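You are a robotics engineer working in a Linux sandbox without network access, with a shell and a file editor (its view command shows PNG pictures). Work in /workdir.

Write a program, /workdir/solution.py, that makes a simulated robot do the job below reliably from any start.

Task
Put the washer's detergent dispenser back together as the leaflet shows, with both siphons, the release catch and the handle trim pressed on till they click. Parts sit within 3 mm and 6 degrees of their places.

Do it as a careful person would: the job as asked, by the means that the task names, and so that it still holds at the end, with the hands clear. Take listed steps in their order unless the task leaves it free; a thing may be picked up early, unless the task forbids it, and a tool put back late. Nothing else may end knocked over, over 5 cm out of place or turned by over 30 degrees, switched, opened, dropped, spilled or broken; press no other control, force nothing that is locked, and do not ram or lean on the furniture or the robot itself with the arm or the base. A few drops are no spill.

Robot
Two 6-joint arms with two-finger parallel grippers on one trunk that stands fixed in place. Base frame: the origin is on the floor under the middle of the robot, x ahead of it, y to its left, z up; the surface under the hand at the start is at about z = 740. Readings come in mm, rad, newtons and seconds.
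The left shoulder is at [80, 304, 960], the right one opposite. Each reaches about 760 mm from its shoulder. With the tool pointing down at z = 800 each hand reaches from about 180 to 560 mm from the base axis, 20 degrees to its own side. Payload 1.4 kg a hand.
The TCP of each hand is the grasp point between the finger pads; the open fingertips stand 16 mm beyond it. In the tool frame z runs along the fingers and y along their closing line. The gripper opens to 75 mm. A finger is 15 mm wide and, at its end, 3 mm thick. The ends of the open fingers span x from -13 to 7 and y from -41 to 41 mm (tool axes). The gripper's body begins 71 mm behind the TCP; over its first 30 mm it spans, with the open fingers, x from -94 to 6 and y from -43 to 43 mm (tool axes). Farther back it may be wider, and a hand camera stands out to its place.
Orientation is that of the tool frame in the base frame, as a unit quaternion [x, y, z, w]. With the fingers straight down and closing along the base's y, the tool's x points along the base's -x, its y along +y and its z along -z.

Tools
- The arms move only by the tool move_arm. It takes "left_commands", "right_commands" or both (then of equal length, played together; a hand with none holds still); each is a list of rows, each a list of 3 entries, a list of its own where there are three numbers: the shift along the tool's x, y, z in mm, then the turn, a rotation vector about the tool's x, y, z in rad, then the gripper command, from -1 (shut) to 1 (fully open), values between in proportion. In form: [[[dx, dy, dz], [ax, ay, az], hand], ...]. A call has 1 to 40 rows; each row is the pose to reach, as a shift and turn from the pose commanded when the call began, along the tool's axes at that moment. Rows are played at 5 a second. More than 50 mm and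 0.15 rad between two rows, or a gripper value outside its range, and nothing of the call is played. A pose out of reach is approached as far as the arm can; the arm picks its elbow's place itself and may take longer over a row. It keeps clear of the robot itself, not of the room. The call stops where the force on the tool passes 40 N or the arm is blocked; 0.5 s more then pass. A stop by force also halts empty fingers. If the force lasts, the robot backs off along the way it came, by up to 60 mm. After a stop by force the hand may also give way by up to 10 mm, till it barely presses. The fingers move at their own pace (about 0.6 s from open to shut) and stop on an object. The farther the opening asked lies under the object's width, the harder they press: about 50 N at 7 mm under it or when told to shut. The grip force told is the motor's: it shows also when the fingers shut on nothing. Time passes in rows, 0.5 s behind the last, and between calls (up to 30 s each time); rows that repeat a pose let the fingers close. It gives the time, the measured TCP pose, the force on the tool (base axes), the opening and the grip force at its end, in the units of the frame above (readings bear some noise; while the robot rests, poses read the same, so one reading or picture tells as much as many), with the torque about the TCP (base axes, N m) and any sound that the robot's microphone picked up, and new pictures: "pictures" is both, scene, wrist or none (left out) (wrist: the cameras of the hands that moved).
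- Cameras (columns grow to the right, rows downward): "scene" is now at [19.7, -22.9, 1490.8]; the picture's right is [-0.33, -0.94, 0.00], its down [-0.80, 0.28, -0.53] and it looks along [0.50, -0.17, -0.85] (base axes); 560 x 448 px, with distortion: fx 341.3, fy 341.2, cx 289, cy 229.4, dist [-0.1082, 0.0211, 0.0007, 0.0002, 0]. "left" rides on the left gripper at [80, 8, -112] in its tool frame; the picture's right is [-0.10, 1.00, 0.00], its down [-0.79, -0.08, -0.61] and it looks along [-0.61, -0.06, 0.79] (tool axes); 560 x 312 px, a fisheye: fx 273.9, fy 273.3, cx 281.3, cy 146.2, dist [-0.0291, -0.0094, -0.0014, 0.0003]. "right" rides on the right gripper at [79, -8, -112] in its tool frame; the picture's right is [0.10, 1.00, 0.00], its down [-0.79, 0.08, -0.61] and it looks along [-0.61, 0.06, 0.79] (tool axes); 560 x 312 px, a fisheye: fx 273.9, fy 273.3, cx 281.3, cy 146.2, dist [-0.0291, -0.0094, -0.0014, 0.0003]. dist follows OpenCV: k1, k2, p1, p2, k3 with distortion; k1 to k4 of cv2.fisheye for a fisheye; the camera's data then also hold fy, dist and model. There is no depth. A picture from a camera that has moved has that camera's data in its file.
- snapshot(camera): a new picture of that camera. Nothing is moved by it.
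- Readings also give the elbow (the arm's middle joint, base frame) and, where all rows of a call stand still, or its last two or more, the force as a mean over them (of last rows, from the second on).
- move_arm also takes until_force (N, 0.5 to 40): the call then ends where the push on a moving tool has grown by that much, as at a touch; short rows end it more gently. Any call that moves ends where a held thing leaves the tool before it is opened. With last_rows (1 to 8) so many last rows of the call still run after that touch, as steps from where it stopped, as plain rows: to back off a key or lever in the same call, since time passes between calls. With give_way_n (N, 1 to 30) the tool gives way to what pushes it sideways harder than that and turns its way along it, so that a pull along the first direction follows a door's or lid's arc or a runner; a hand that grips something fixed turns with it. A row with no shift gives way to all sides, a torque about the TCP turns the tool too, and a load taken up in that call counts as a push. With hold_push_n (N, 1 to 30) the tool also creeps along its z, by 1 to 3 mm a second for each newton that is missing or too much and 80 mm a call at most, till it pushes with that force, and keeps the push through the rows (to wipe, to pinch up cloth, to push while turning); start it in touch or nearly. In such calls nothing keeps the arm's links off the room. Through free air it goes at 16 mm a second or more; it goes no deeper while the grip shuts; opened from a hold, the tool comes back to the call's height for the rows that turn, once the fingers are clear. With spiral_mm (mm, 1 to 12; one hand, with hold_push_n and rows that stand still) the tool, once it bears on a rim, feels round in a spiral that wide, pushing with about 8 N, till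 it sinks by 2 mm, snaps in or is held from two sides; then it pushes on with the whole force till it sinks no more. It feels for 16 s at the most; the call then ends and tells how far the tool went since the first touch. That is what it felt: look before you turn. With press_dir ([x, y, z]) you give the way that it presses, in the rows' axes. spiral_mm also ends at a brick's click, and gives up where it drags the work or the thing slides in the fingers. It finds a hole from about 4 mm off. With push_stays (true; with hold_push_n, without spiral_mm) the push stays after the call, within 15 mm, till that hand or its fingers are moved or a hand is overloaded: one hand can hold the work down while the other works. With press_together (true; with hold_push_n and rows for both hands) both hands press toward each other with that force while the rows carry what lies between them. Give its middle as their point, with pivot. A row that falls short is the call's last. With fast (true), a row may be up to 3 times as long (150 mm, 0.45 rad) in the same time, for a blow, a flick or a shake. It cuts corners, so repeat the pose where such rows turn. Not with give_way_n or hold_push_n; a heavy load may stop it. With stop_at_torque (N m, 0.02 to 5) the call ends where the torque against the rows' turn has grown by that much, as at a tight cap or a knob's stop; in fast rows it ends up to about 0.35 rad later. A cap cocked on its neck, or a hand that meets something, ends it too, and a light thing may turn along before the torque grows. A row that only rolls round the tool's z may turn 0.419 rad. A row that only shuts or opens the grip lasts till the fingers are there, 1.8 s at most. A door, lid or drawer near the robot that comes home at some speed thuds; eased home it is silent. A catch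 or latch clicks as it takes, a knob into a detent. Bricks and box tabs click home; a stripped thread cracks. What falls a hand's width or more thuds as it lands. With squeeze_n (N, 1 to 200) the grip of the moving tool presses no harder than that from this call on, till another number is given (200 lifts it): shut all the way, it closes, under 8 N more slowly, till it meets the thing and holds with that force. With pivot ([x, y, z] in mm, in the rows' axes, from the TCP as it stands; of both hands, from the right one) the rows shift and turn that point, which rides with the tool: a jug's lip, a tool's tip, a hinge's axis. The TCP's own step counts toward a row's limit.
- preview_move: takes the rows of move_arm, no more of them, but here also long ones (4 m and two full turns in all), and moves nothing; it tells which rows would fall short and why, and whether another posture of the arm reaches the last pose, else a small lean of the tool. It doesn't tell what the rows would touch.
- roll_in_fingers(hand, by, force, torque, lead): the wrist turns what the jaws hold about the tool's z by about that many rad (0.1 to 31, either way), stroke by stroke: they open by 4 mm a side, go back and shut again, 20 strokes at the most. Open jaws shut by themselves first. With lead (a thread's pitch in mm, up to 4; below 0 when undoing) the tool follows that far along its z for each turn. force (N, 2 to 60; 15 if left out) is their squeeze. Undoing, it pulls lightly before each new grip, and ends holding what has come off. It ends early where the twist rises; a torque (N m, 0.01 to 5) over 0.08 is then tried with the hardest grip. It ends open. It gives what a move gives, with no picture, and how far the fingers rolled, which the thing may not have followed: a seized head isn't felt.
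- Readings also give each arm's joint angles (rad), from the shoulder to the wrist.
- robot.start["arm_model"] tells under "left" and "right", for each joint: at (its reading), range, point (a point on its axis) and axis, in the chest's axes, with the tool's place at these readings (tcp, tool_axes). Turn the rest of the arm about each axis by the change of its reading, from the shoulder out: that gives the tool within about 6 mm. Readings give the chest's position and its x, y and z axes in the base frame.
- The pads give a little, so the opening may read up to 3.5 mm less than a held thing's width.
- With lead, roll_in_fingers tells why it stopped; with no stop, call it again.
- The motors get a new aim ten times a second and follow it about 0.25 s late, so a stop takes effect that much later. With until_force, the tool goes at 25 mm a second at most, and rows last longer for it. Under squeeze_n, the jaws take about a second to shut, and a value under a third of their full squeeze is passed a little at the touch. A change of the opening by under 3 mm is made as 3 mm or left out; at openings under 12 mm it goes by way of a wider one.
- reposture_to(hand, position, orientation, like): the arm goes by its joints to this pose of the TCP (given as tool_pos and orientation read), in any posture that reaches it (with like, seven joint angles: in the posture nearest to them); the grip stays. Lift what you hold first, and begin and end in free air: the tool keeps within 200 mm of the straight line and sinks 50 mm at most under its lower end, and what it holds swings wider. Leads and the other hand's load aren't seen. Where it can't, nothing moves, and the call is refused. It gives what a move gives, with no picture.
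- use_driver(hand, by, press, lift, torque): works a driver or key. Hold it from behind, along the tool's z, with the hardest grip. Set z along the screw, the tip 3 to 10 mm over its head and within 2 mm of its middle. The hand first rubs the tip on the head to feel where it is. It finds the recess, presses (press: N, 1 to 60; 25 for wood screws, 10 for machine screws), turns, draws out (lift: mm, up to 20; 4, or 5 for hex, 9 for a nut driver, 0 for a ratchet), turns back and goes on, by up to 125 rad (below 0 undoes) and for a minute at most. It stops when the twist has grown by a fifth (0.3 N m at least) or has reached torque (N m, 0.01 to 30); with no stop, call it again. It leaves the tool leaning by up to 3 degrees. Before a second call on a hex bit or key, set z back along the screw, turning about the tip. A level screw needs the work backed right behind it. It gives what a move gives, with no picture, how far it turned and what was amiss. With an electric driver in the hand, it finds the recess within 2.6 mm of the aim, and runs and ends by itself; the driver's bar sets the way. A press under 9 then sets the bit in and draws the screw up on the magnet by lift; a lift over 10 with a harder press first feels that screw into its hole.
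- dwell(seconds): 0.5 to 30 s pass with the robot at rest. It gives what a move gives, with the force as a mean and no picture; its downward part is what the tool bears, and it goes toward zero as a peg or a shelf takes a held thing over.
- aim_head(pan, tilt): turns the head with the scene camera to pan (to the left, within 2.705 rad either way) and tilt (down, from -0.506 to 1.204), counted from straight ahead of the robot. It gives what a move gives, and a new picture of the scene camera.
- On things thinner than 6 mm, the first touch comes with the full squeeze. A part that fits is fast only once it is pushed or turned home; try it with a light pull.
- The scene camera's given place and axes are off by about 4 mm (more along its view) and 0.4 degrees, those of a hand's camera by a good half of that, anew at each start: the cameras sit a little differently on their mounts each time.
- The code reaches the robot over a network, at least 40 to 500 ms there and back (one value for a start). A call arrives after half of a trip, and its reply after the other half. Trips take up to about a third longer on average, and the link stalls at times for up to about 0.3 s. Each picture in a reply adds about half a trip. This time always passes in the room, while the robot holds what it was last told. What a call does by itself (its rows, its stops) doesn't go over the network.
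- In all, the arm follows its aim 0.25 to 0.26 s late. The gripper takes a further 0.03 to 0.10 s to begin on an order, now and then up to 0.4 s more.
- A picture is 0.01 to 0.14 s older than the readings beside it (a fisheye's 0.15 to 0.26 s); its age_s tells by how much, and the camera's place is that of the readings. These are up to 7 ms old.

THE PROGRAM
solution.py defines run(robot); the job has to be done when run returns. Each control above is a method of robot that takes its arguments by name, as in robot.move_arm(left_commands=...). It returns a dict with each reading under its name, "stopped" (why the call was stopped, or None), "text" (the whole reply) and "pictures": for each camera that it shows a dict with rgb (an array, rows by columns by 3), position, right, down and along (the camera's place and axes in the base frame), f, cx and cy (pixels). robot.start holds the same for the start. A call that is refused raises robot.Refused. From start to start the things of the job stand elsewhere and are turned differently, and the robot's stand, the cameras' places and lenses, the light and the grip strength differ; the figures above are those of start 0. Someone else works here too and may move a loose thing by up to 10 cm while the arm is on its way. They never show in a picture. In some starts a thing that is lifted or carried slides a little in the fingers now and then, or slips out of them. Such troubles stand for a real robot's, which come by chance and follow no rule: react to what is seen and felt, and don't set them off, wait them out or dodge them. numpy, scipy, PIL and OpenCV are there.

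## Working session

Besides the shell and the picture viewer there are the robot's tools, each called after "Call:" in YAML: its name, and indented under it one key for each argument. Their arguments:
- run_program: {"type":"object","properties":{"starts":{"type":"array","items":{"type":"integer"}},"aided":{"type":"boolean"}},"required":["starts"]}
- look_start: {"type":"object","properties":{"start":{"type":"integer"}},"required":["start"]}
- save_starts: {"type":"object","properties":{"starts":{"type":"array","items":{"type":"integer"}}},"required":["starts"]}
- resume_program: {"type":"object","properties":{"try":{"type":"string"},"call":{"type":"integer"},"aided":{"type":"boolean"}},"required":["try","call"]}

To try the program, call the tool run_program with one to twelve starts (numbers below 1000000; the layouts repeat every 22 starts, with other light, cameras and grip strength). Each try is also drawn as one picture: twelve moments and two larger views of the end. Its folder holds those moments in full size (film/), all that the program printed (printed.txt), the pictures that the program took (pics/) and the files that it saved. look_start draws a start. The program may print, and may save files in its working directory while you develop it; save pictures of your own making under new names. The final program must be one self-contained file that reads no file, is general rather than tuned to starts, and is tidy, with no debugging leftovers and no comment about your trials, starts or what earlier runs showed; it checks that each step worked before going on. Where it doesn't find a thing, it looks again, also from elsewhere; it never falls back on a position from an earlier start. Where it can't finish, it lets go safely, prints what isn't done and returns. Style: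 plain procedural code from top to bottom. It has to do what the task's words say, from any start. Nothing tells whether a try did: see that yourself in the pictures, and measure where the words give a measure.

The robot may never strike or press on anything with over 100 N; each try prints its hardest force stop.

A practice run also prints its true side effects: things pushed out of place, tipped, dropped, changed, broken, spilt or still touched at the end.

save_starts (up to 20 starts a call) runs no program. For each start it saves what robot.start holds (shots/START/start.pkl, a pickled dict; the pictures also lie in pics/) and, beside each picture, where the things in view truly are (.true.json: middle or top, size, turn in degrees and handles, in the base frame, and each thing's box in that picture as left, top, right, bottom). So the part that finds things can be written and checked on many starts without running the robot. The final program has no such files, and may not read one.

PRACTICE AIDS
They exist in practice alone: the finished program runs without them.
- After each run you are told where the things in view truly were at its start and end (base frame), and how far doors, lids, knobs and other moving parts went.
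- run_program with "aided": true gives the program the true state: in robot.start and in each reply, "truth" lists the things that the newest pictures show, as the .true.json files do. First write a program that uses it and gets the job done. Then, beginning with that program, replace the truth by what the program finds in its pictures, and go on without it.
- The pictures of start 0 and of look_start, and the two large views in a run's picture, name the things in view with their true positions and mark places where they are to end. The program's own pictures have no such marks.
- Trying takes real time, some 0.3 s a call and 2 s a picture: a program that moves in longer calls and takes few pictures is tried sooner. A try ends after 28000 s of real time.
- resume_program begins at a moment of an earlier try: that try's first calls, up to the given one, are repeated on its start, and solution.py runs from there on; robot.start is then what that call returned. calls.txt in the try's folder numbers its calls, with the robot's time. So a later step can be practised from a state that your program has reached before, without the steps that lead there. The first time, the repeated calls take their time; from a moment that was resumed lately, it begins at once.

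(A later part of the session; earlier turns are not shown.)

View /workdir/tmp/m0.png

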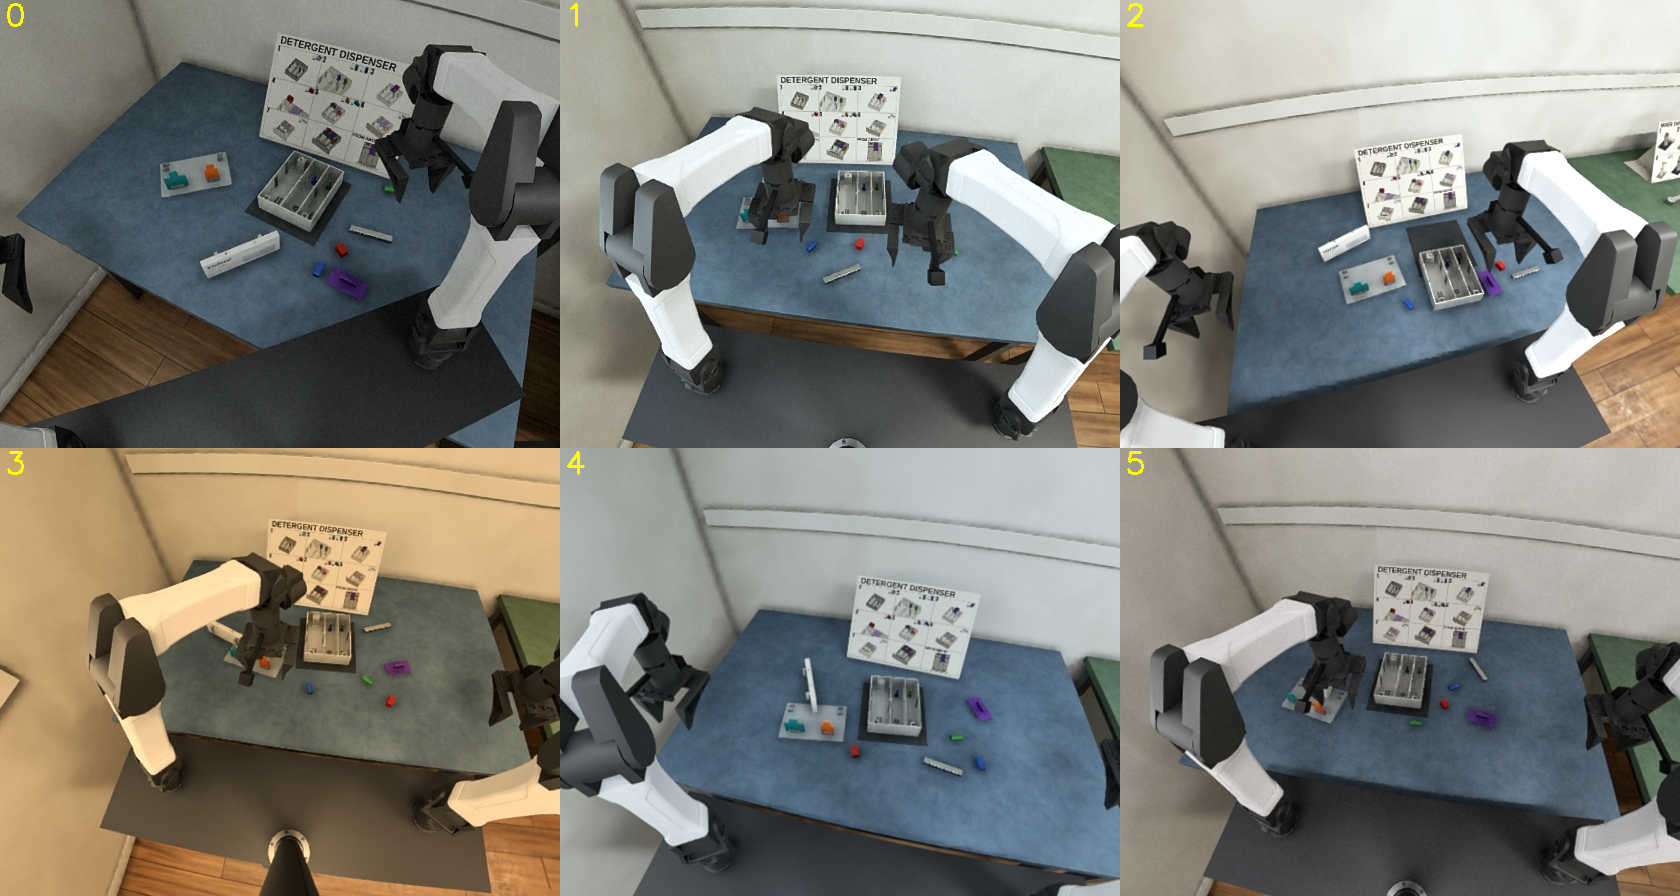

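View /workdir/tmp/m1.png

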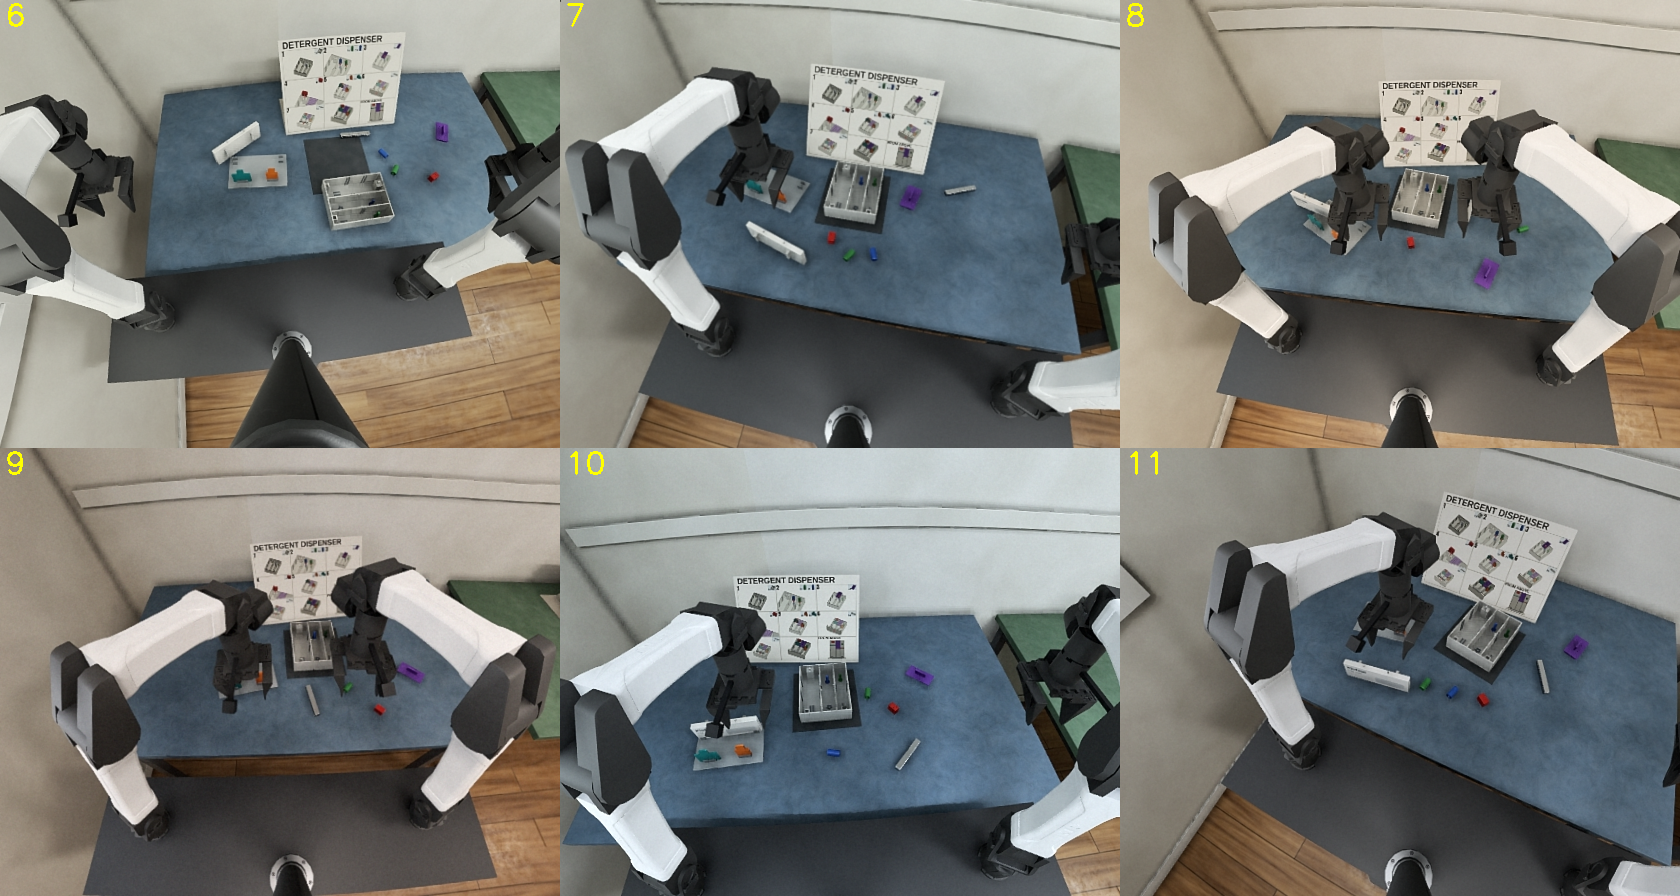

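View /workdir/tmp/m2.png

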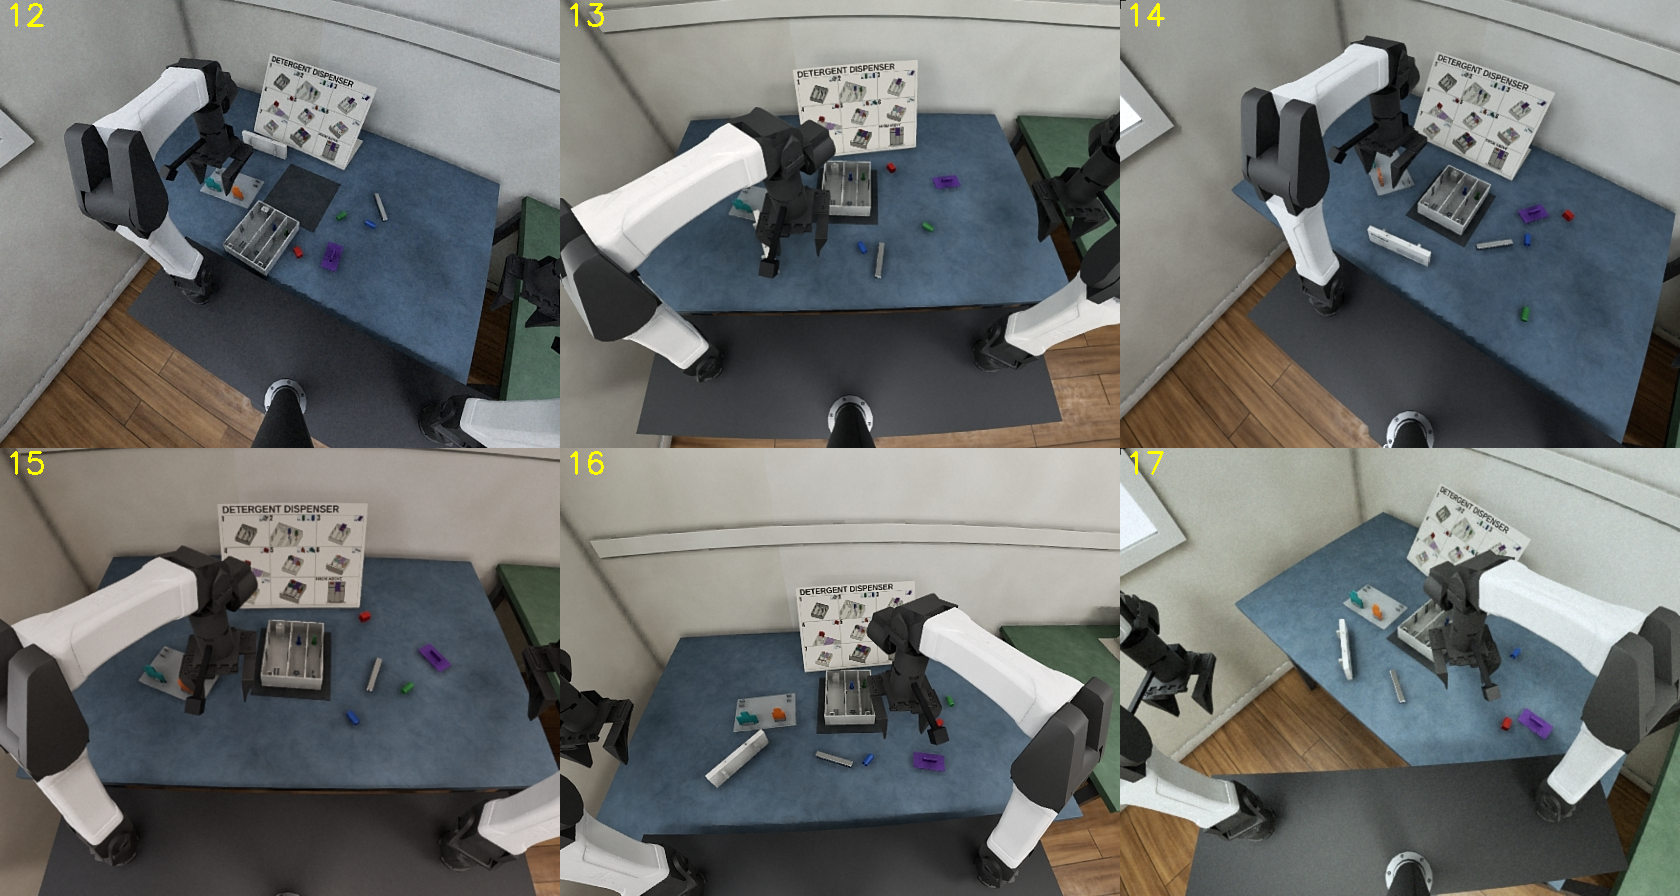

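View /workdir/tmp/m3.png

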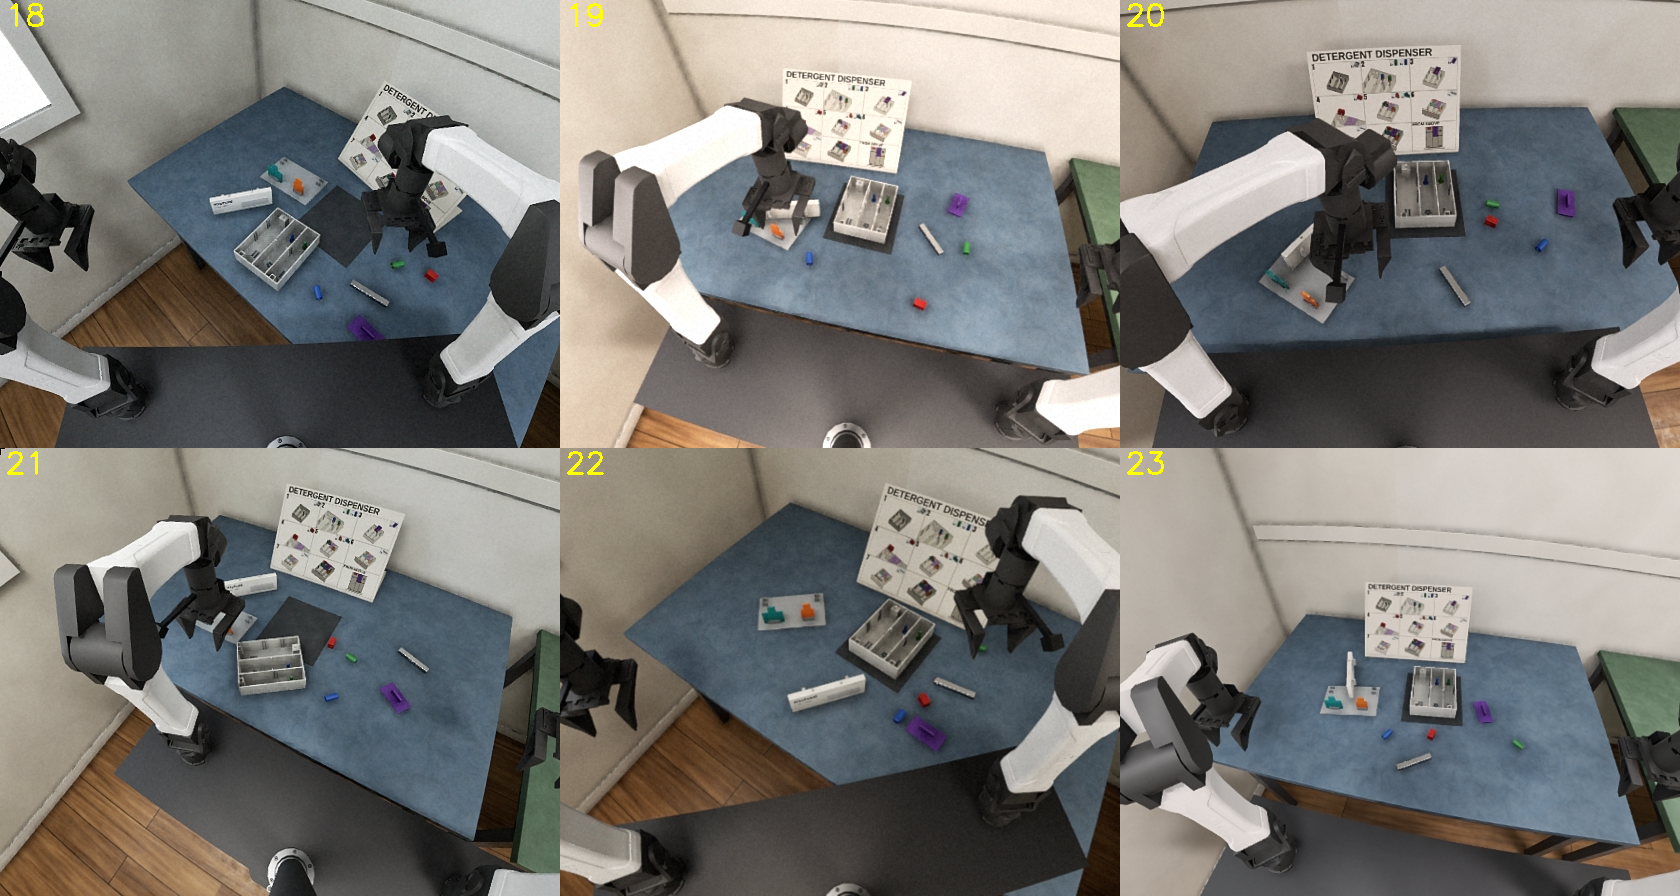

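```bash
cd /workdir; for n in "detergent" "gel flap" "front panel" "softener" "blue" "green" "release" "handle"; do echo "== $n"; grep "$n" tmp/all.txt | sed -E 's/^ +[a-z ]+//; s/\] \[[0-9, ]+\]/]/' | awk '{printf "%d:%s%s%s y%s t%s | ", NR-1,$1,$2,$3,$4,$5}'; echo; done
```

```text
== detergent
0:[550,-244,768] y-140.0 t0 | 1:[655,49,768] y-85.0 t0 | 2:[430,-264,767] y-92.0 t1 | 3:[607,-45,768] y-87.0 t0 | 4:[582,-5,768] y-84.0 t0 | 5:[564,111,768] y-89.0 t0 | 6:[353,-256,767] y-178.0 t1 | 7:[580,100,768] y-90.0 t0 | 8:[567,33,768] y-97.0 t0 | 9:[639,-108,768] y-88.0 t0 | 10:[574,35,768] y-88.0 t0 | 11:[616,58,768] y-102.0 t0 | 12:[303,277,765] y-93.0 t0 | 13:[596,-6,768] y-94.0 t0 | 14:[542,242,768] y-88.0 t0 | 15:[557,-8,768] y-94.0 t0 | 16:[587,-48,768] y-92.0 t0 | 17:[622,-127,768] y-135.0 t0 | 18:[450,8,767] y-131.0 t1 | 19:[562,73,768] y-93.0 t0 | 20:[583,-83,768] y-92.0 t0 | 21:[384,303,767] y-144.0 t1 | 22:[550,-244,768] y-140.0 t0 | 23:[655,49,768] y-85.0 t0 | 
== gel flap
0:[689,73,779] y-95.0 t0 | 1:[526,383,779] y-81.0 t0 | 2:[455,29,779] y-84.0 t0 | 3:[485,254,779] y-103.0 t0 | 4:[433,278,779] y-82.0 t0 | 5:[420,458,779] y-101.0 t0 | 6:[483,100,779] y-95.0 t0 | 7:[535,426,779] y-104.0 t0 | 8:[427,368,779] y-119.0 t0 | 9:[474,176,779] y-79.0 t0 | 10:[366,364,779] y-85.0 t0 | 11:[501,400,779] y-81.0 t0 | 12:[389,535,779] y-85.0 t0 | 13:[527,332,779] y-106.0 t0 | 14:[528,570,779] y-124.0 t0 | 15:[480,361,779] y-112.0 t0 | 16:[511,278,779] y-85.0 t0 | 17:[763,135,779] y-133.0 t0 | 18:[732,12,779] y-132.0 t0 | 19:[441,411,779] y-105.0 t0 | 20:[349,283,779] y-124.0 t0 | 21:[437,598,779] y-91.0 t0 | 22:[689,73,779] y-95.0 t0 | 23:[526,383,779] y-81.0 t0 | 
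== front panel
0:[414,-39,776] y-84.0 t0 | 1:[672,364,781] y-161.0 t3 | 2:[656,53,776] y-70.0 t0 | 3:[556,314,781] y65.0 t3 | 4:[597,282,780] y24.0 t2 | 5:[555,360,781] y-176.0 t3 | 6:[621,105,776] y125.0 t0 | 7:[344,288,776] y71.0 t0 | 8:[490,378,782] y-109.0 t0 | 9:[646,181,780] y-162.0 t2 | 10:[456,322,782] y-85.0 t0 | 11:[346,284,776] y-82.0 t0 | 12:[640,479,776] y92.0 t0 | 13:[394,241,779] y20.0 t2 | 14:[307,285,776] y-81.0 t0 | 15:[566,216,781] y162.0 t3 | 16:[375,274,776] y136.0 t0 | 17:[552,166,776] y8.0 t0 | 18:[623,118,776] y-79.0 t0 | 19:[490,304,782] y106.0 t0 | 20:[456,195,781] y142.0 t3 | 21:[643,541,776] y-47.0 t0 | 22:[414,-39,776] y-84.0 t0 | 23:[671,364,781] y-161.0 t3 | 
== softener
0:[267,-254,753] y-50.0 t0 | 1:[610,-133,753] y107.0 t0 | 2:[380,-391,753] y95.0 t0 | 3:[528,-300,753] y-162.0 t0 | 4:[639,-288,753] y117.0 t0 | 5:[461,-171,753] y-9.0 t0 | 6:[619,-668,753] y-111.0 t0 | 7:[607,-80,753] y-105.0 t0 | 8:[320,-190,753] y-114.0 t0 | 9:[518,-450,753] y141.0 t0 | 10:[636,-295,753] y-39.0 t0 | 11:[722,-229,753] y-109.0 t0 | 12:[355,57,753] y-82.0 t0 | 13:[631,-357,753] y-173.0 t0 | 14:[654,10,753] y53.0 t0 | 15:[566,-413,753] y-58.0 t0 | 16:[349,-266,753] y167.0 t0 | 17:[279,-374,753] y-45.0 t0 | 18:[203,-208,753] y-50.0 t0 | 19:[659,-216,753] y72.0 t0 | 20:[544,-487,753] y74.0 t0 | 21:[472,-66,753] y146.0 t0 | 22:[267,-254,753] y-50.0 t0 | 23:[610,-133,753] y107.0 t0 | 
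== blue
0:[322,-203,749] y-49.0 t89 | 1:[459,174,749] y150.0 t89 | 2:[375,-112,749] y23.0 t89 | 3:[402,-3,749] y-168.0 t89 | 4:[436,-276,749] y-160.0 t89 | 5:[571,-73,749] y-57.0 t89 | 6:[538,-403,749] y-151.0 t89 | 7:[380,10,749] y17.0 t89 | 8:[560,-231,749] y8.0 t89 | 9:[626,-303,749] y-135.0 t89 | 10:[369,13,749] y77.0 t89 | 11:[397,75,749] y164.0 t89 | 12:[523,-9,749] y84.0 t89 | 13:[382,-48,749] y-155.0 t89 | 14:[549,-13,749] y-159.0 t89 | 15:[373,-158,749] y33.0 t89 | 16:[367,-89,749] y138.0 t89 | 17:[519,-378,749] y135.0 t89 | 18:[317,-96,749] y-171.0 t89 | 19:[365,202,749] y-162.0 t89 | 20:[412,-377,749] y130.0 t89 | 21:[382,100,749] y-43.0 t89 | 22:[322,-203,749] y-49.0 t89 | 23:[459,174,749] y150.0 t89 | 
== green
0:[482,-485,749] y57.0 t89 | 1:[499,-248,749] y-127.0 t89 | 2:[610,-553,749] y-177.0 t89 | 3:[462,-192,749] y49.0 t89 | 4:[511,-207,749] y104.0 t89 | 5:[410,42,749] y95.0 t89 | 6:[465,-425,749] y145.0 t89 | 7:[364,78,749] y-30.0 t89 | 8:[488,-316,749] y115.0 t89 | 9:[464,-211,749] y138.0 t89 | 10:[570,-105,749] y170.0 t89 | 11:[387,155,749] y-9.0 t89 | 12:[504,90,749] y-23.0 t89 | 13:[448,-259,749] y47.0 t89 | 14:[337,-99,749] y13.0 t89 | 15:[462,-312,749] y-51.0 t89 | 16:[557,-394,749] y3.0 t89 | 17:[494,-279,749] y87.0 t89 | 18:[390,-332,749] y99.0 t89 | 19:[495,-242,749] y-5.0 t89 | 20:[549,-273,749] y-107.0 t89 | 21:[537,100,749] y77.0 t89 | 22:[482,-485,749] y57.0 t89 | 23:[499,-248,749] y-127.0 t89 | 
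== release
0:[352,-275,751] y-170.0 t0 | 1:[484,32,751] y166.0 t0 | 2:[429,-456,751] y-166.0 t0 | 3:[391,-265,751] y-23.0 t0 | 4:[402,85,751] y24.0 t0 | 5:[493,-45,751] y32.0 t0 | 6:[421,-555,751] y116.0 t0 | 7:[409,138,751] y-176.0 t0 | 8:[397,50,751] y-164.0 t0 | 9:[375,-300,751] y-136.0 t0 | 10:[505,-180,751] y-142.0 t0 | 11:[410,-11,751] y-128.0 t0 | 12:[314,156,751] y56.0 t0 | 13:[694,-168,751] y-152.0 t0 | 14:[711,-89,751] y67.0 t0 | 15:[712,-226,751] y-63.0 t0 | 16:[470,-325,751] y-53.0 t0 | 17:[283,-290,751] y-31.0 t0 | 18:[350,-420,751] y41.0 t0 | 19:[297,-119,751] y-105.0 t0 | 20:[490,-258,751] y-123.0 t0 | 21:[559,178,751] y-175.0 t0 | 22:[352,-275,751] y-170.0 t0 | 23:[484,32,751] y166.0 t0 | 
== handle
0:[371,-366,747] y52.0 t0 | 1:[382,71,747] y121.0 t0 | 2:[381,-530,747] y93.0 t0 | 3:[699,-233,747] y-66.0 t0 | 4:[407,-167,747] y-101.0 t0 | 5:[665,-159,747] y30.0 t0 | 6:[631,-319,750] y-90.0 t0 | 7:[669,-241,747] y-66.0 t0 | 8:[538,-137,747] y167.0 t0 | 9:[422,-87,747] y-168.0 t0 | 10:[350,-197,747] y-43.0 t0 | 11:[563,-149,747] y-155.0 t0 | 12:[606,-16,747] y-144.0 t0 | 13:[342,-97,747] y-11.0 t0 | 14:[477,64,747] y134.0 t0 | 15:[504,-228,747] y-22.0 t0 | 16:[374,9,747] y-111.0 t0 | 17:[424,6,747] y13.0 t0 | 18:[308,-234,747] y-128.0 t0 | 19:[506,-133,747] y-143.0 t0 | 20:[318,-135,747] y27.0 t0 | 21:[627,-76,747] y-109.0 t0 | 22:[371,-366,747] y52.0 t0 | 23:[382,71,747] y121.0 t0 | 
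```

```bash
cd /workdir; mkdir -p dev; cat > dev/base.py <<'EOF'
import numpy as np, cv2, pickle, json
from scipy.spatial.transform import Rotation as Rot
def T_of(p,R):
    T=np.eye(4); T[:3,:3]=R; T[:3,3]=p; return T
def rv(v): return Rot.from_rotvec(v).as_matrix()
def Rz(a): return rv([0,0,a])
def inv(T): return T_of(-T[:3,:3].T@T[:3,3],T[:3,:3].T)
def unit(v): v=np.asarray(v,float); return v/np.linalg.norm(v)
def read_pose(r,h): return T_of(r[h+'_tool_pos'],Rot.from_quat(r[h+'_orientation']).as_matrix())
def cam_pose(p): return T_of(p['position'],Rot.from_matrix(np.array([p['right'],p['down'],p['along']]).T).as_matrix())
DOWN=np.diag([-1.,1,-1])
def fk(m,q):
    T=np.eye(4)
    for i in range(7):
        if i==2: continue
        R=rv(unit(m['axis'][i])*(q[i]-m['at'][i])); p=np.array(m['point'][i])
        T=T@T_of(p-R@p,R)
    T=T@T_of(m['tcp'],Rot.from_matrix(np.array(m['tool_axes']).T).as_matrix())
    T[2,3]+=960
    return T
class S: pass
def init(robot):
    S.robot=robot; S.last=robot.start; S.log=[]
    S.cmd={h:read_pose(robot.start,h) for h in('left','right')}
    S.grip={h:robot.start[h+'_gripper_width']/37.5-1 for h in('left','right')}
    S.camT={h:inv(read_pose(robot.start,h))@cam_pose(robot.start['pictures'][h]) for h in('left','right') if h in robot.start.get('pictures',{})}
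def move(h,T,g=None,step=40,rot=0.13,hold=2,**kw):
    g=S.grip[h] if g is None else g
    while True:
        D=inv(S.cmd[h])@T; w=Rot.from_matrix(D[:3,:3]).as_rotvec(); d=D[:3,3]
        n=max(1,int(np.ceil(max(np.linalg.norm(d)/step,np.linalg.norm(w)/rot))))
        m=min(n,40-hold)
        rows=[[list(d*(i+1)/n),list(w*(i+1)/n),float(np.clip(g,-1,1))] for i in range(m)]
        rows+= [rows[-1]]*hold
        k=dict(kw); k.setdefault('pictures','none')
        r=S.robot.move_arm(**{h+'_commands':rows},**k)
        S.cmd[h]=S.cmd[h]@T_of(d*m/n,rv(w*m/n)); S.grip[h]=g; S.last=r
        S.log.append((h,S.cmd[h].copy(),{a:b for a,b in r.items()}))
        if r['stopped']: print('STOP',r['stopped']); S.cmd[h]=read_pose(r,h); return r
        if m==n: return r
def look_at(h,eye,target,down):
    a=unit(np.array(target,float)-eye); r=unit(np.cross(down,a)); d=np.cross(a,r)
    return T_of(eye,np.array([r,d,a]).T)@inv(S.camT[h])
def truth(r,name):
    for t in r.get('truth',[]):
        if t['name']==name: return t
def dump(): pickle.dump(S.log,open('log.pkl','wb'))
EOF
cat > dev/e1.py <<'EOF'
def run(robot):
    init(robot)
    print([ (k,v) for k,v in robot.start.items() if k not in('pictures','text','arm_model')])
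    h='right'
    c=np.array([735,-419,873.]); yaw=np.radians(-133); ex=Rz(yaw)[:,0]; ey=Rz(yaw)[:,1]; ez=np.array([0,0,1.])
    up=unit(ey*0.45+ez*0.9); n=np.cross(ex,up)
    print(n)
    c0=c-ey*30
    for (u,v,dist) in [(0,20,330),(-130,90,190),(0,90,190),(130,90,190),(130,10,190),(0,10,190),(-130,10,190)]:
        tgt=c0+ex*u+up*v
        eye=tgt+unit(n+ez*0.1)*dist
        T=look_at(h,eye,tgt+up*30,up)
        r=move(h,T,pictures='wrist',hold=3)
        print(np.round(T[:3,3]),r['text'])
    dump()
EOF
cat dev/base.py dev/e1.py > solution.py
```

```text
(no output)
```

Call:
run_program:
  starts: [0]
  aided: true

```text
start 0: the program ran to its end; ended at 13 s after 7 calls; force stops 0; side effects: none; picture: runs/004_start0/film.png
truly, at the start (base frame, mm): detergent dispenser middle [550.0, -244.0, 768.0], turned -140.0 degrees; gel flap middle [689.0, 73.0, 779.0], turned -95.0 degrees; bleach baffle middle [679.0, -26.0, 779.0], turned -95.0 degrees; softener cover middle [267.0, -254.0, 753.0], turned -50.0 degrees; front panel middle [414.0, -39.0, 776.0], turned -84.0 degrees; blue siphon middle [322.0, -203.0, 749.0], turned -49.0 degrees; green siphon middle [482.0, -485.0, 749.0], turned 57.0 degrees; release catch middle [352.0, -275.0, 751.0], turned -170.0 degrees; handle trim middle [371.0, -366.0, 747.0], turned 52.0 degrees; drying mat middle [543.0, -237.0, 741.0], turned -140.0 degrees; leaflet middle [735.0, -419.0, 873.0], turned -133.0 degrees
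truly, at the end (base frame, mm): detergent dispenser middle [550.0, -244.0, 768.0], turned -140.0 degrees; gel flap middle [689.0, 73.0, 779.0], turned -95.0 degrees; bleach baffle middle [679.0, -26.0, 779.0], turned -95.0 degrees; softener cover middle [267.0, -254.0, 753.0], turned -50.0 degrees; front panel middle [414.0, -39.0, 776.0], turned -84.0 degrees; blue siphon middle [322.0, -203.0, 749.0], turned -49.0 degrees; green siphon middle [482.0, -485.0, 749.0], turned 57.0 degrees; release catch middle [352.0, -275.0, 751.0], turned -170.0 degrees; handle trim middle [371.0, -366.0, 747.0], turned 52.0 degrees; drying mat middle [543.0, -237.0, 741.0], turned -140.0 degrees; leaflet middle [735.0, -419.0, 873.0], turned -133.0 degrees; slotted rest middle [724.0, 19.0, 750.0], turned -95.0 degrees
per_width: 75.0
left_grasp_force: 0.2
left_joint angles: [-0.208, 0.12, 0.0, 1.656, 1.375, 1.578, -0.208]
left_elbow: [110.0, 310.9, 1222.0]
right_tool_pos: [372.1, -496.9, 928.4]
right_orientation: [0.345, 0.918, -0.063, 0.183]
right_force: [1.7, -1.2, 0.5]
right_mean force: [2.33, -1.53, 0.33]
right_ft_torque: [0.0, 0.05, 0.01]
right_gripper_width: 75.0
right_grasp_force: 0.0
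right_joint angles: [-0.557, 0.197, 0.0, 1.817, 0.74, 1.621, 0.152]
right_elbow: [120.9, -337.9, 1218.8]
right joints allow a turn about the tool's z of: [1.92, -2.269]
chest position: [0.2, 0.1, 959.9]
chest axes: [[1.0, 0.0, 0.0], [0.0, 1.0, 0.0], [0.0, 0.0, 1.0]]
head pan, tilt: [-0.335, 1.012]
[ 689. -377.  924.] time: 10.7
left_tool_pos: [310.7, 363.5, 991.2]
left_orientation: [0.0, 1.0, 0.002, -0.005]
left_force: [-0.3, 0.3, 0.3]
left_mean force: [0.11, -0.16, 0.03]
left_ft_torque: [0.0, -0.02, -0.01]
left_gripper_width: 75.0
left_grasp_force: 0.1
left_joint angles: [-0.208, 0.12, 0.0, 1.656, 1.375, 1.578, -0.208]
left_elbow: [110.0, 310.9, 1222.0]
right_tool_pos: [449.8, -390.5, 928.7]
right_orientation: [0.344, 0.917, -0.059, 0.193]
right_force: [-1.5, 0.2, -0.9]
right_mean force: [-2.63, 0.48, -1.14]
right_ft_torque: [0.03, -0.01, 0.03]
right_gripper_width: 75.0
right_grasp_force: 0.0
right_joint angles: [-0.206, 0.312, 0.0, 1.672, 0.789, 1.744, 0.478]
right_elbow: [159.0, -321.1, 1211.0]
right joints allow a turn about the tool's z of: [1.571, -2.618]
chest position: [0.2, 0.1, 959.9]
chest axes: [[1.0, 0.0, 0.0], [0.0, 1.0, 0.0], [0.0, 0.0, 1.0]]
head pan, tilt: [-0.335, 1.012]
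[ 778. -282.  924.] time: 12.8
left_tool_pos: [310.7, 363.5, 991.2]
left_orientation: [0.0, 1.0, 0.002, -0.005]
left_force: [0.2, 1.1, 0.2]
left_mean force: [0.29, -0.12, 0.02]
left_ft_torque: [-0.01, -0.01, -0.02]
left_gripper_width: 75.0
left_grasp_force: 0.0
left_joint angles: [-0.209, 0.12, 0.0, 1.656, 1.375, 1.578, -0.208]
left_elbow: [110.0, 310.9, 1222.0]
right_tool_pos: [526.2, -283.8, 925.4]
right_orientation: [0.344, 0.918, -0.058, 0.191]
right_force: [-2.4, -0.1, -0.9]
right_mean force: [-3.81, -0.57, -1.47]
right_ft_torque: [0.01, -0.02, 0.01]
right_gripper_width: 75.0
right_grasp_force: 0.0
right_joint angles: [0.066, 0.611, 0.0, 1.241, 0.981, 1.833, 0.742]
right_elbow: [231.3, -288.8, 1175.9]
right joints allow a turn about the tool's z of: [1.222, -2.967]
chest position: [0.2, 0.1, 959.9]
chest axes: [[1.0, 0.0, 0.0], [0.0, 1.0, 0.0], [0.0, 0.0, 1.0]]
head pan, tilt: [-0.335, 1.012]
```

```bash
cd /workdir; ls -R runs/004_start0 | head -60; cat runs/004_start0/calls.txt | cut -c1-300; grep -v "^left\|chest\|head" runs/004_start0/printed.txt | cut -c1-400 | head -60
```

```text
runs/004_start0:
calls.txt
film
film.png
log.pkl
pics
printed.txt
solution.py

runs/004_start0/film:
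00_0s.png
01_0s.png
02_7s.png
03_7s.png
04_7s.png
05_7s.png
06_13s.png
07_13s.png
08_13s.png
09_13s.png
10_13s.png
11_13s.png

runs/004_start0/pics:
000_left.json
000_left.png
000_right.json
000_right.png
000_scene.json
000_scene.png
001_right.json
001_right.png
002_right.json
002_right.png
003_right.json
003_right.png
004_right.json
004_right.png
006_right.json
006_right.png
007_right.json
007_right.png
008_right.json
008_right.png
1 2.0 s move_arm
2 2.9 s move_arm
3 4.9 s move_arm
4 7.0 s move_arm
5 8.7 s move_arm
6 10.7 s move_arm
7 12.8 s move_arm
[-0.65414264  0.60999788  0.4472136 ]
[ 602. -296.  997.] time: 2.0
right_tool_pos: [572.9, -312.7, 997.3]
right_orientation: [0.344, 0.912, -0.05, 0.216]
right_force: [-5.7, -1.4, -2.2]
right_ft_torque: [0.03, -0.15, 0.05]
right_gripper_width: 75.0
right_grasp_force: 0.0
right_joint angles: [0.002, 0.929, 0.0, 0.401, 1.431, 1.815, 0.677]
right_elbow: [291.0, -300.1, 1118.0]
right hand out of reach, approached as far as the arm can: row 7 (row 7: joint 4 at its end (1 is at the shoulder); short by 7.0 mm and 0.017 rad)
right joints allow a turn about the tool's z of: [1.396, 0.0]
[ 804. -307.  995.] time: 2.9
right_tool_pos: [594.2, -312.1, 985.6]
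right_orientation: [0.348, 0.906, -0.042, 0.237]
right_force: [-1.5, 0.8, -3.0]
right_ft_torque: [-0.01, -0.61, 0.02]
right_gripper_width: 75.0
right_grasp_force: 0.1
right_joint angles: [0.002, 1.004, 0.0, 0.319, 1.395, 1.815, 0.684]
right_elbow: [303.0, -299.0, 1101.8]
right hand out of reach, approached as far as the arm can: row 1 (row 1: joint 4 at its end (1 is at the shoulder); short by 31.0 mm and 0.0 rad)
right joints allow a turn about the tool's z of: [1.396, 0.0]
[ 715. -402.  995.] time: 4.9
right_tool_pos: [489.3, -417.0, 998.4]
right_orientation: [0.347, 0.917, -0.064, 0.189]
right_force: [4.2, -0.2, 3.5]
right_mean force: [7.19, -1.21, 3.11]
right_ft_torque: [-0.01, 0.07, 0.01]
right_gripper_width: 75.0
right_grasp_force: 0.0
right_joint angles: [-0.244, 0.504, 0.0, 1.121, 1.15, 1.74, 0.447]
right_elbow: [203.0, -336.0, 1191.1]
right joints allow a turn about the tool's z of: [1.571, -2.618]
[ 626. -497.  995.] time: 7.0
right_tool_pos: [410.4, -521.0, 994.4]
right_orientation: [0.347, 0.918, -0.064, 0.183]
right_force: [2.1, -0.6, 1.0]
right_mean force: [2.8, -1.51, 0.93]
right_ft_torque: [0.04, 0.03, -0.02]
right_gripper_width: 75.0
right_grasp_force: 0.1
right_joint angles: [-0.559, 0.361, 0.0, 1.344, 1.051, 1.623, 0.154]
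right_elbow: [155.9, -360.0, 1207.0]
right joints allow a turn about the tool's z of: [1.92, -2.269]
[ 600. -472.  924.] time: 8.7
right_tool_pos: [372.1, -496.9, 928.4]
right_orientation: [0.345, 0.918, -0.063, 0.183]
right_force: [1.7, -1.2, 0.5]
right_mean force: [2.33, -1.53, 0.33]
right_ft_torque: [0.0, 0.05, 0.01]
right_gripper_width: 75.0
right_grasp_force: 0.0
right_joint angles: [-0.557, 0.197, 0.0, 1.817, 0.74, 1.621, 0.152]
right_elbow: [120.9, -337.9, 1218.8]
right joints allow a turn about the tool's z of: [1.92, -2.269]
[ 689. -377.  924.] time: 10.7
right_tool_pos: [449.8, -390.5, 928.7]
right_orientation: [0.344, 0.917, -0.059, 0.193]
right_force: [-1.5, 0.2, -0.9]
```

```bash
cd /workdir; cat > dev/mont.py <<'EOF'
import sys,cv2,numpy as np
# usage: mont.py out cols scale rot180(0/1) files...
out,cols,sc,rot=sys.argv[1],int(sys.argv[2]),float(sys.argv[3]),int(sys.argv[4])
ims=[]
for f in sys.argv[5:]:
    im=cv2.imread(f)
    if rot: im=im[::-1,::-1].copy()
    im=cv2.resize(im,None,fx=sc,fy=sc,interpolation=cv2.INTER_CUBIC if sc>1 else cv2.INTER_AREA)
    cv2.putText(im,f.split('/')[-1][:-4],(4,14),0,0.45,(0,255,255),1)
    ims.append(im)
H=max(i.shape[0] for i in ims); W=max(i.shape[1] for i in ims)
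ims=[np.pad(i,((0,H-i.shape[0]),(0,W-i.shape[1]),(0,0))) for i in ims]
while len(ims)%cols: ims.append(np.zeros_like(ims[0]))
cv2.imwrite(out,np.vstack([np.hstack(ims[i:i+cols]) for i in range(0,len(ims),cols)]))
EOF
python3 dev/mont.py tmp/a.png 2 1.5 1 runs/004_start0/pics/00{1,2,3,7}_right.png
```

```text
(no output)
```

View /workdir/tmp/a.png

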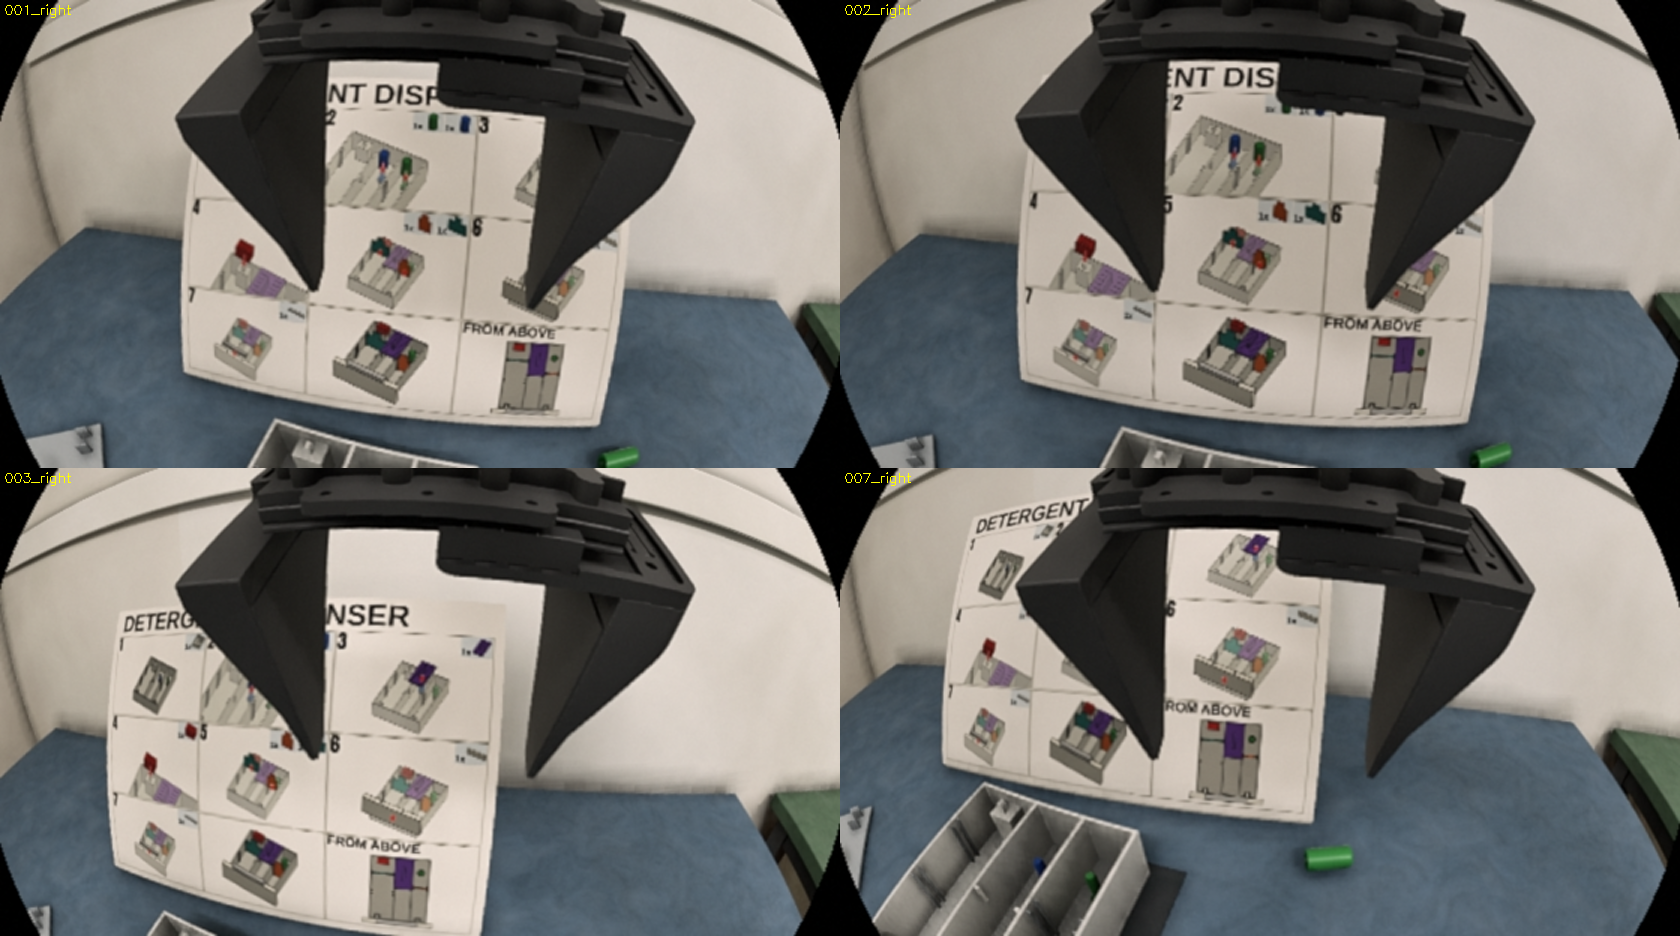

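```bash
cd /workdir; cat > tmp/k.py <<'EOF'
exec(open('dev/base.py').read())
np.set_printoptions(precision=3,suppress=True,linewidth=150)
for s in (0,1,6):
  st=pickle.load(open(f'shots/{s}/start.pkl','rb'))
  for h in('left','right'):
    m=st['arm_model'][h]
    T=np.eye(4); print(s,h)
    q=[0,0,0,np.pi/2,np.pi/2,np.pi/2,0]
    for i in range(7):
        if i==2: continue
        if s==0 or i==6: print(i,(T@np.r_[m['point'][i],1])[:3],T[:3,:3]@m['axis'][i])
        R=rv(unit(m['axis'][i])*(q[i]-m['at'][i])); p=np.array(m['point'][i])
        T=T@T_of(p-R@p,R)
    print(fk(m,q)[:3].T.ravel())
    print(inv(read_pose(st,h))@cam_pose(st['pictures'][h]) if s<2 else '')
L=pickle.load(open('runs/004_start0/log.pkl','rb'))
st=pickle.load(open(f'shots/0/start.pkl','rb'))
for h,c,r in L:
    D=inv(fk(st['arm_model'][h],r[h+'_joint angles']))@read_pose(r,h)
    print(D[:3,3],np.degrees(Rot.from_matrix(D[:3,:3]).as_rotvec()))
print({k:v for k,v in r.items() if k not in('pictures','text','truth')})
EOF
python3 tmp/k.py
```

```text
0 left
0 [ 60.  300.  -40.9] [ 0.  0. -1.]
1 [ 80.024 299.953  -0.   ] [0. 1. 0.]
3 [ 80.044 300.013 263.998] [ 0.  1. -0.]
4 [325.004 299.923 323.993] [ 0.  1. -0.]
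5 [364.492 299.979 250.028] [ 1. -0.  0.]
6 [324.981 299.981 214.688] [-0. -0.  1.]
[  -1.       0.      -0.       0.       1.       0.       0.       0.      -1.     281.064  300.023 1043.749]
[[  -0.097   -0.788   -0.609   79.61 ]
 [   0.995   -0.076   -0.059    7.144]
 [  -0.      -0.612    0.791 -110.582]
 [   0.       0.       0.       1.   ]]
0 right
0 [  60.  -300.   -40.9] [0. 0. 1.]
1 [  80.05  -300.004   -0.   ] [-0.  1.  0.]
3 [  79.979 -299.948  263.958] [-0.  1.  0.]
4 [ 325.056 -299.989  323.997] [-0.  1. -0.]
5 [ 364.461 -299.998  249.923] [-1. -0.  0.]
6 [ 324.94  -299.952  214.693] [-0.  0. -1.]
[  -1.       0.       0.       0.       1.       0.      -0.       0.      -1.     280.965 -300.009 1043.672]
[[   0.099   -0.789   -0.607   79.541]
 [   0.995    0.079    0.06    -6.843]
 [   0.      -0.61     0.793 -112.575]
 [   0.       0.       0.       1.   ]]
1 left
6 [325.001 300.051 214.646] [ 0. -0.  1.]
[  -1.      -0.       0.      -0.       1.       0.      -0.       0.      -1.     280.978  300.012 1043.716]
[[  -0.095   -0.787   -0.609   79.314]
 [   0.995   -0.074   -0.06     8.561]
 [   0.002   -0.612    0.791 -110.682]
 [   0.       0.       0.       1.   ]]
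1 right
6 [ 325.01  -300.069  214.665] [-0. -0. -1.]
[  -1.      -0.       0.      -0.       1.      -0.      -0.      -0.      -1.     280.966 -300.002 1043.713]
[[   0.098   -0.788   -0.608   79.385]
 [   0.995    0.078    0.06    -8.731]
 [   0.001   -0.611    0.792 -112.484]
 [   0.       0.       0.       1.   ]]
6 left
6 [325.003 300.037 214.638] [ 0. -0.  1.]
[  -1.       0.       0.       0.       1.       0.      -0.       0.      -1.     281.018  300.023 1043.731]

6 right
6 [ 325.    -300.012  214.701] [-0.  0. -1.]
[  -1.       0.       0.       0.       1.       0.      -0.       0.      -1.     281.022 -299.978 1043.715]

[-0.023 -0.327 -0.009] [-0.006  0.087 -0.045]
[-0.294  0.281 -0.14 ] [-0.035 -0.06  -0.067]
[-0.327 -0.433  0.191] [-0.01   0.024  0.064]
[0.015 0.422 0.098] [ 0.018 -0.075 -0.027]
[ 0.399 -0.496  0.39 ] [ 0.045  0.044 -0.002]
[-0.194 -0.048 -0.05 ] [-0.059 -0.056  0.093]
[-0.332 -0.019 -0.163] [-0.098  0.024  0.025]
{'stopped': None, 'time': 12.8, 'left_tool_pos': [310.7, 363.5, 991.2], 'left_orientation': [0.0, 1.0, 0.002, -0.005], 'left_force': [0.2, 1.1, 0.2], 'left_mean force': [0.29, -0.12, 0.02], 'left_ft_torque': [-0.01, -0.01, -0.02], 'left_gripper_width': 75.0, 'left_grasp_force': 0.0, 'left_joint angles': [-0.209, 0.12, 0.0, 1.656, 1.375, 1.578, -0.208], 'left_elbow': [110.0, 310.9, 1222.0], 'right_tool_pos': [526.2, -283.8, 925.4], 'right_orientation': [0.344, 0.918, -0.058, 0.191], 'right_force': [-2.4, -0.1, -0.9], 'right_mean force': [-3.81, -0.57, -1.47], 'right_ft_torque': [0.01, -0.02, 0.01], 'right_gripper_width': 75.0, 'right_grasp_force': 0.0, 'right_joint angles': [0.066, 0.611, 0.0, 1.241, 0.981, 1.833, 0.742], 'right_elbow': [231.3, -288.8, 1175.9], "right joints allow a turn about the tool's z of": [1.222, -2.967],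 'chest position': [0.2, 0.1, 959.9], 'chest axes': [[1.0, 0.0, 0.0], [0.0, 1.0, 0.0], [0.0, 0.0, 1.0]], 'head pan, tilt': [-0.335, 1.012]}
```

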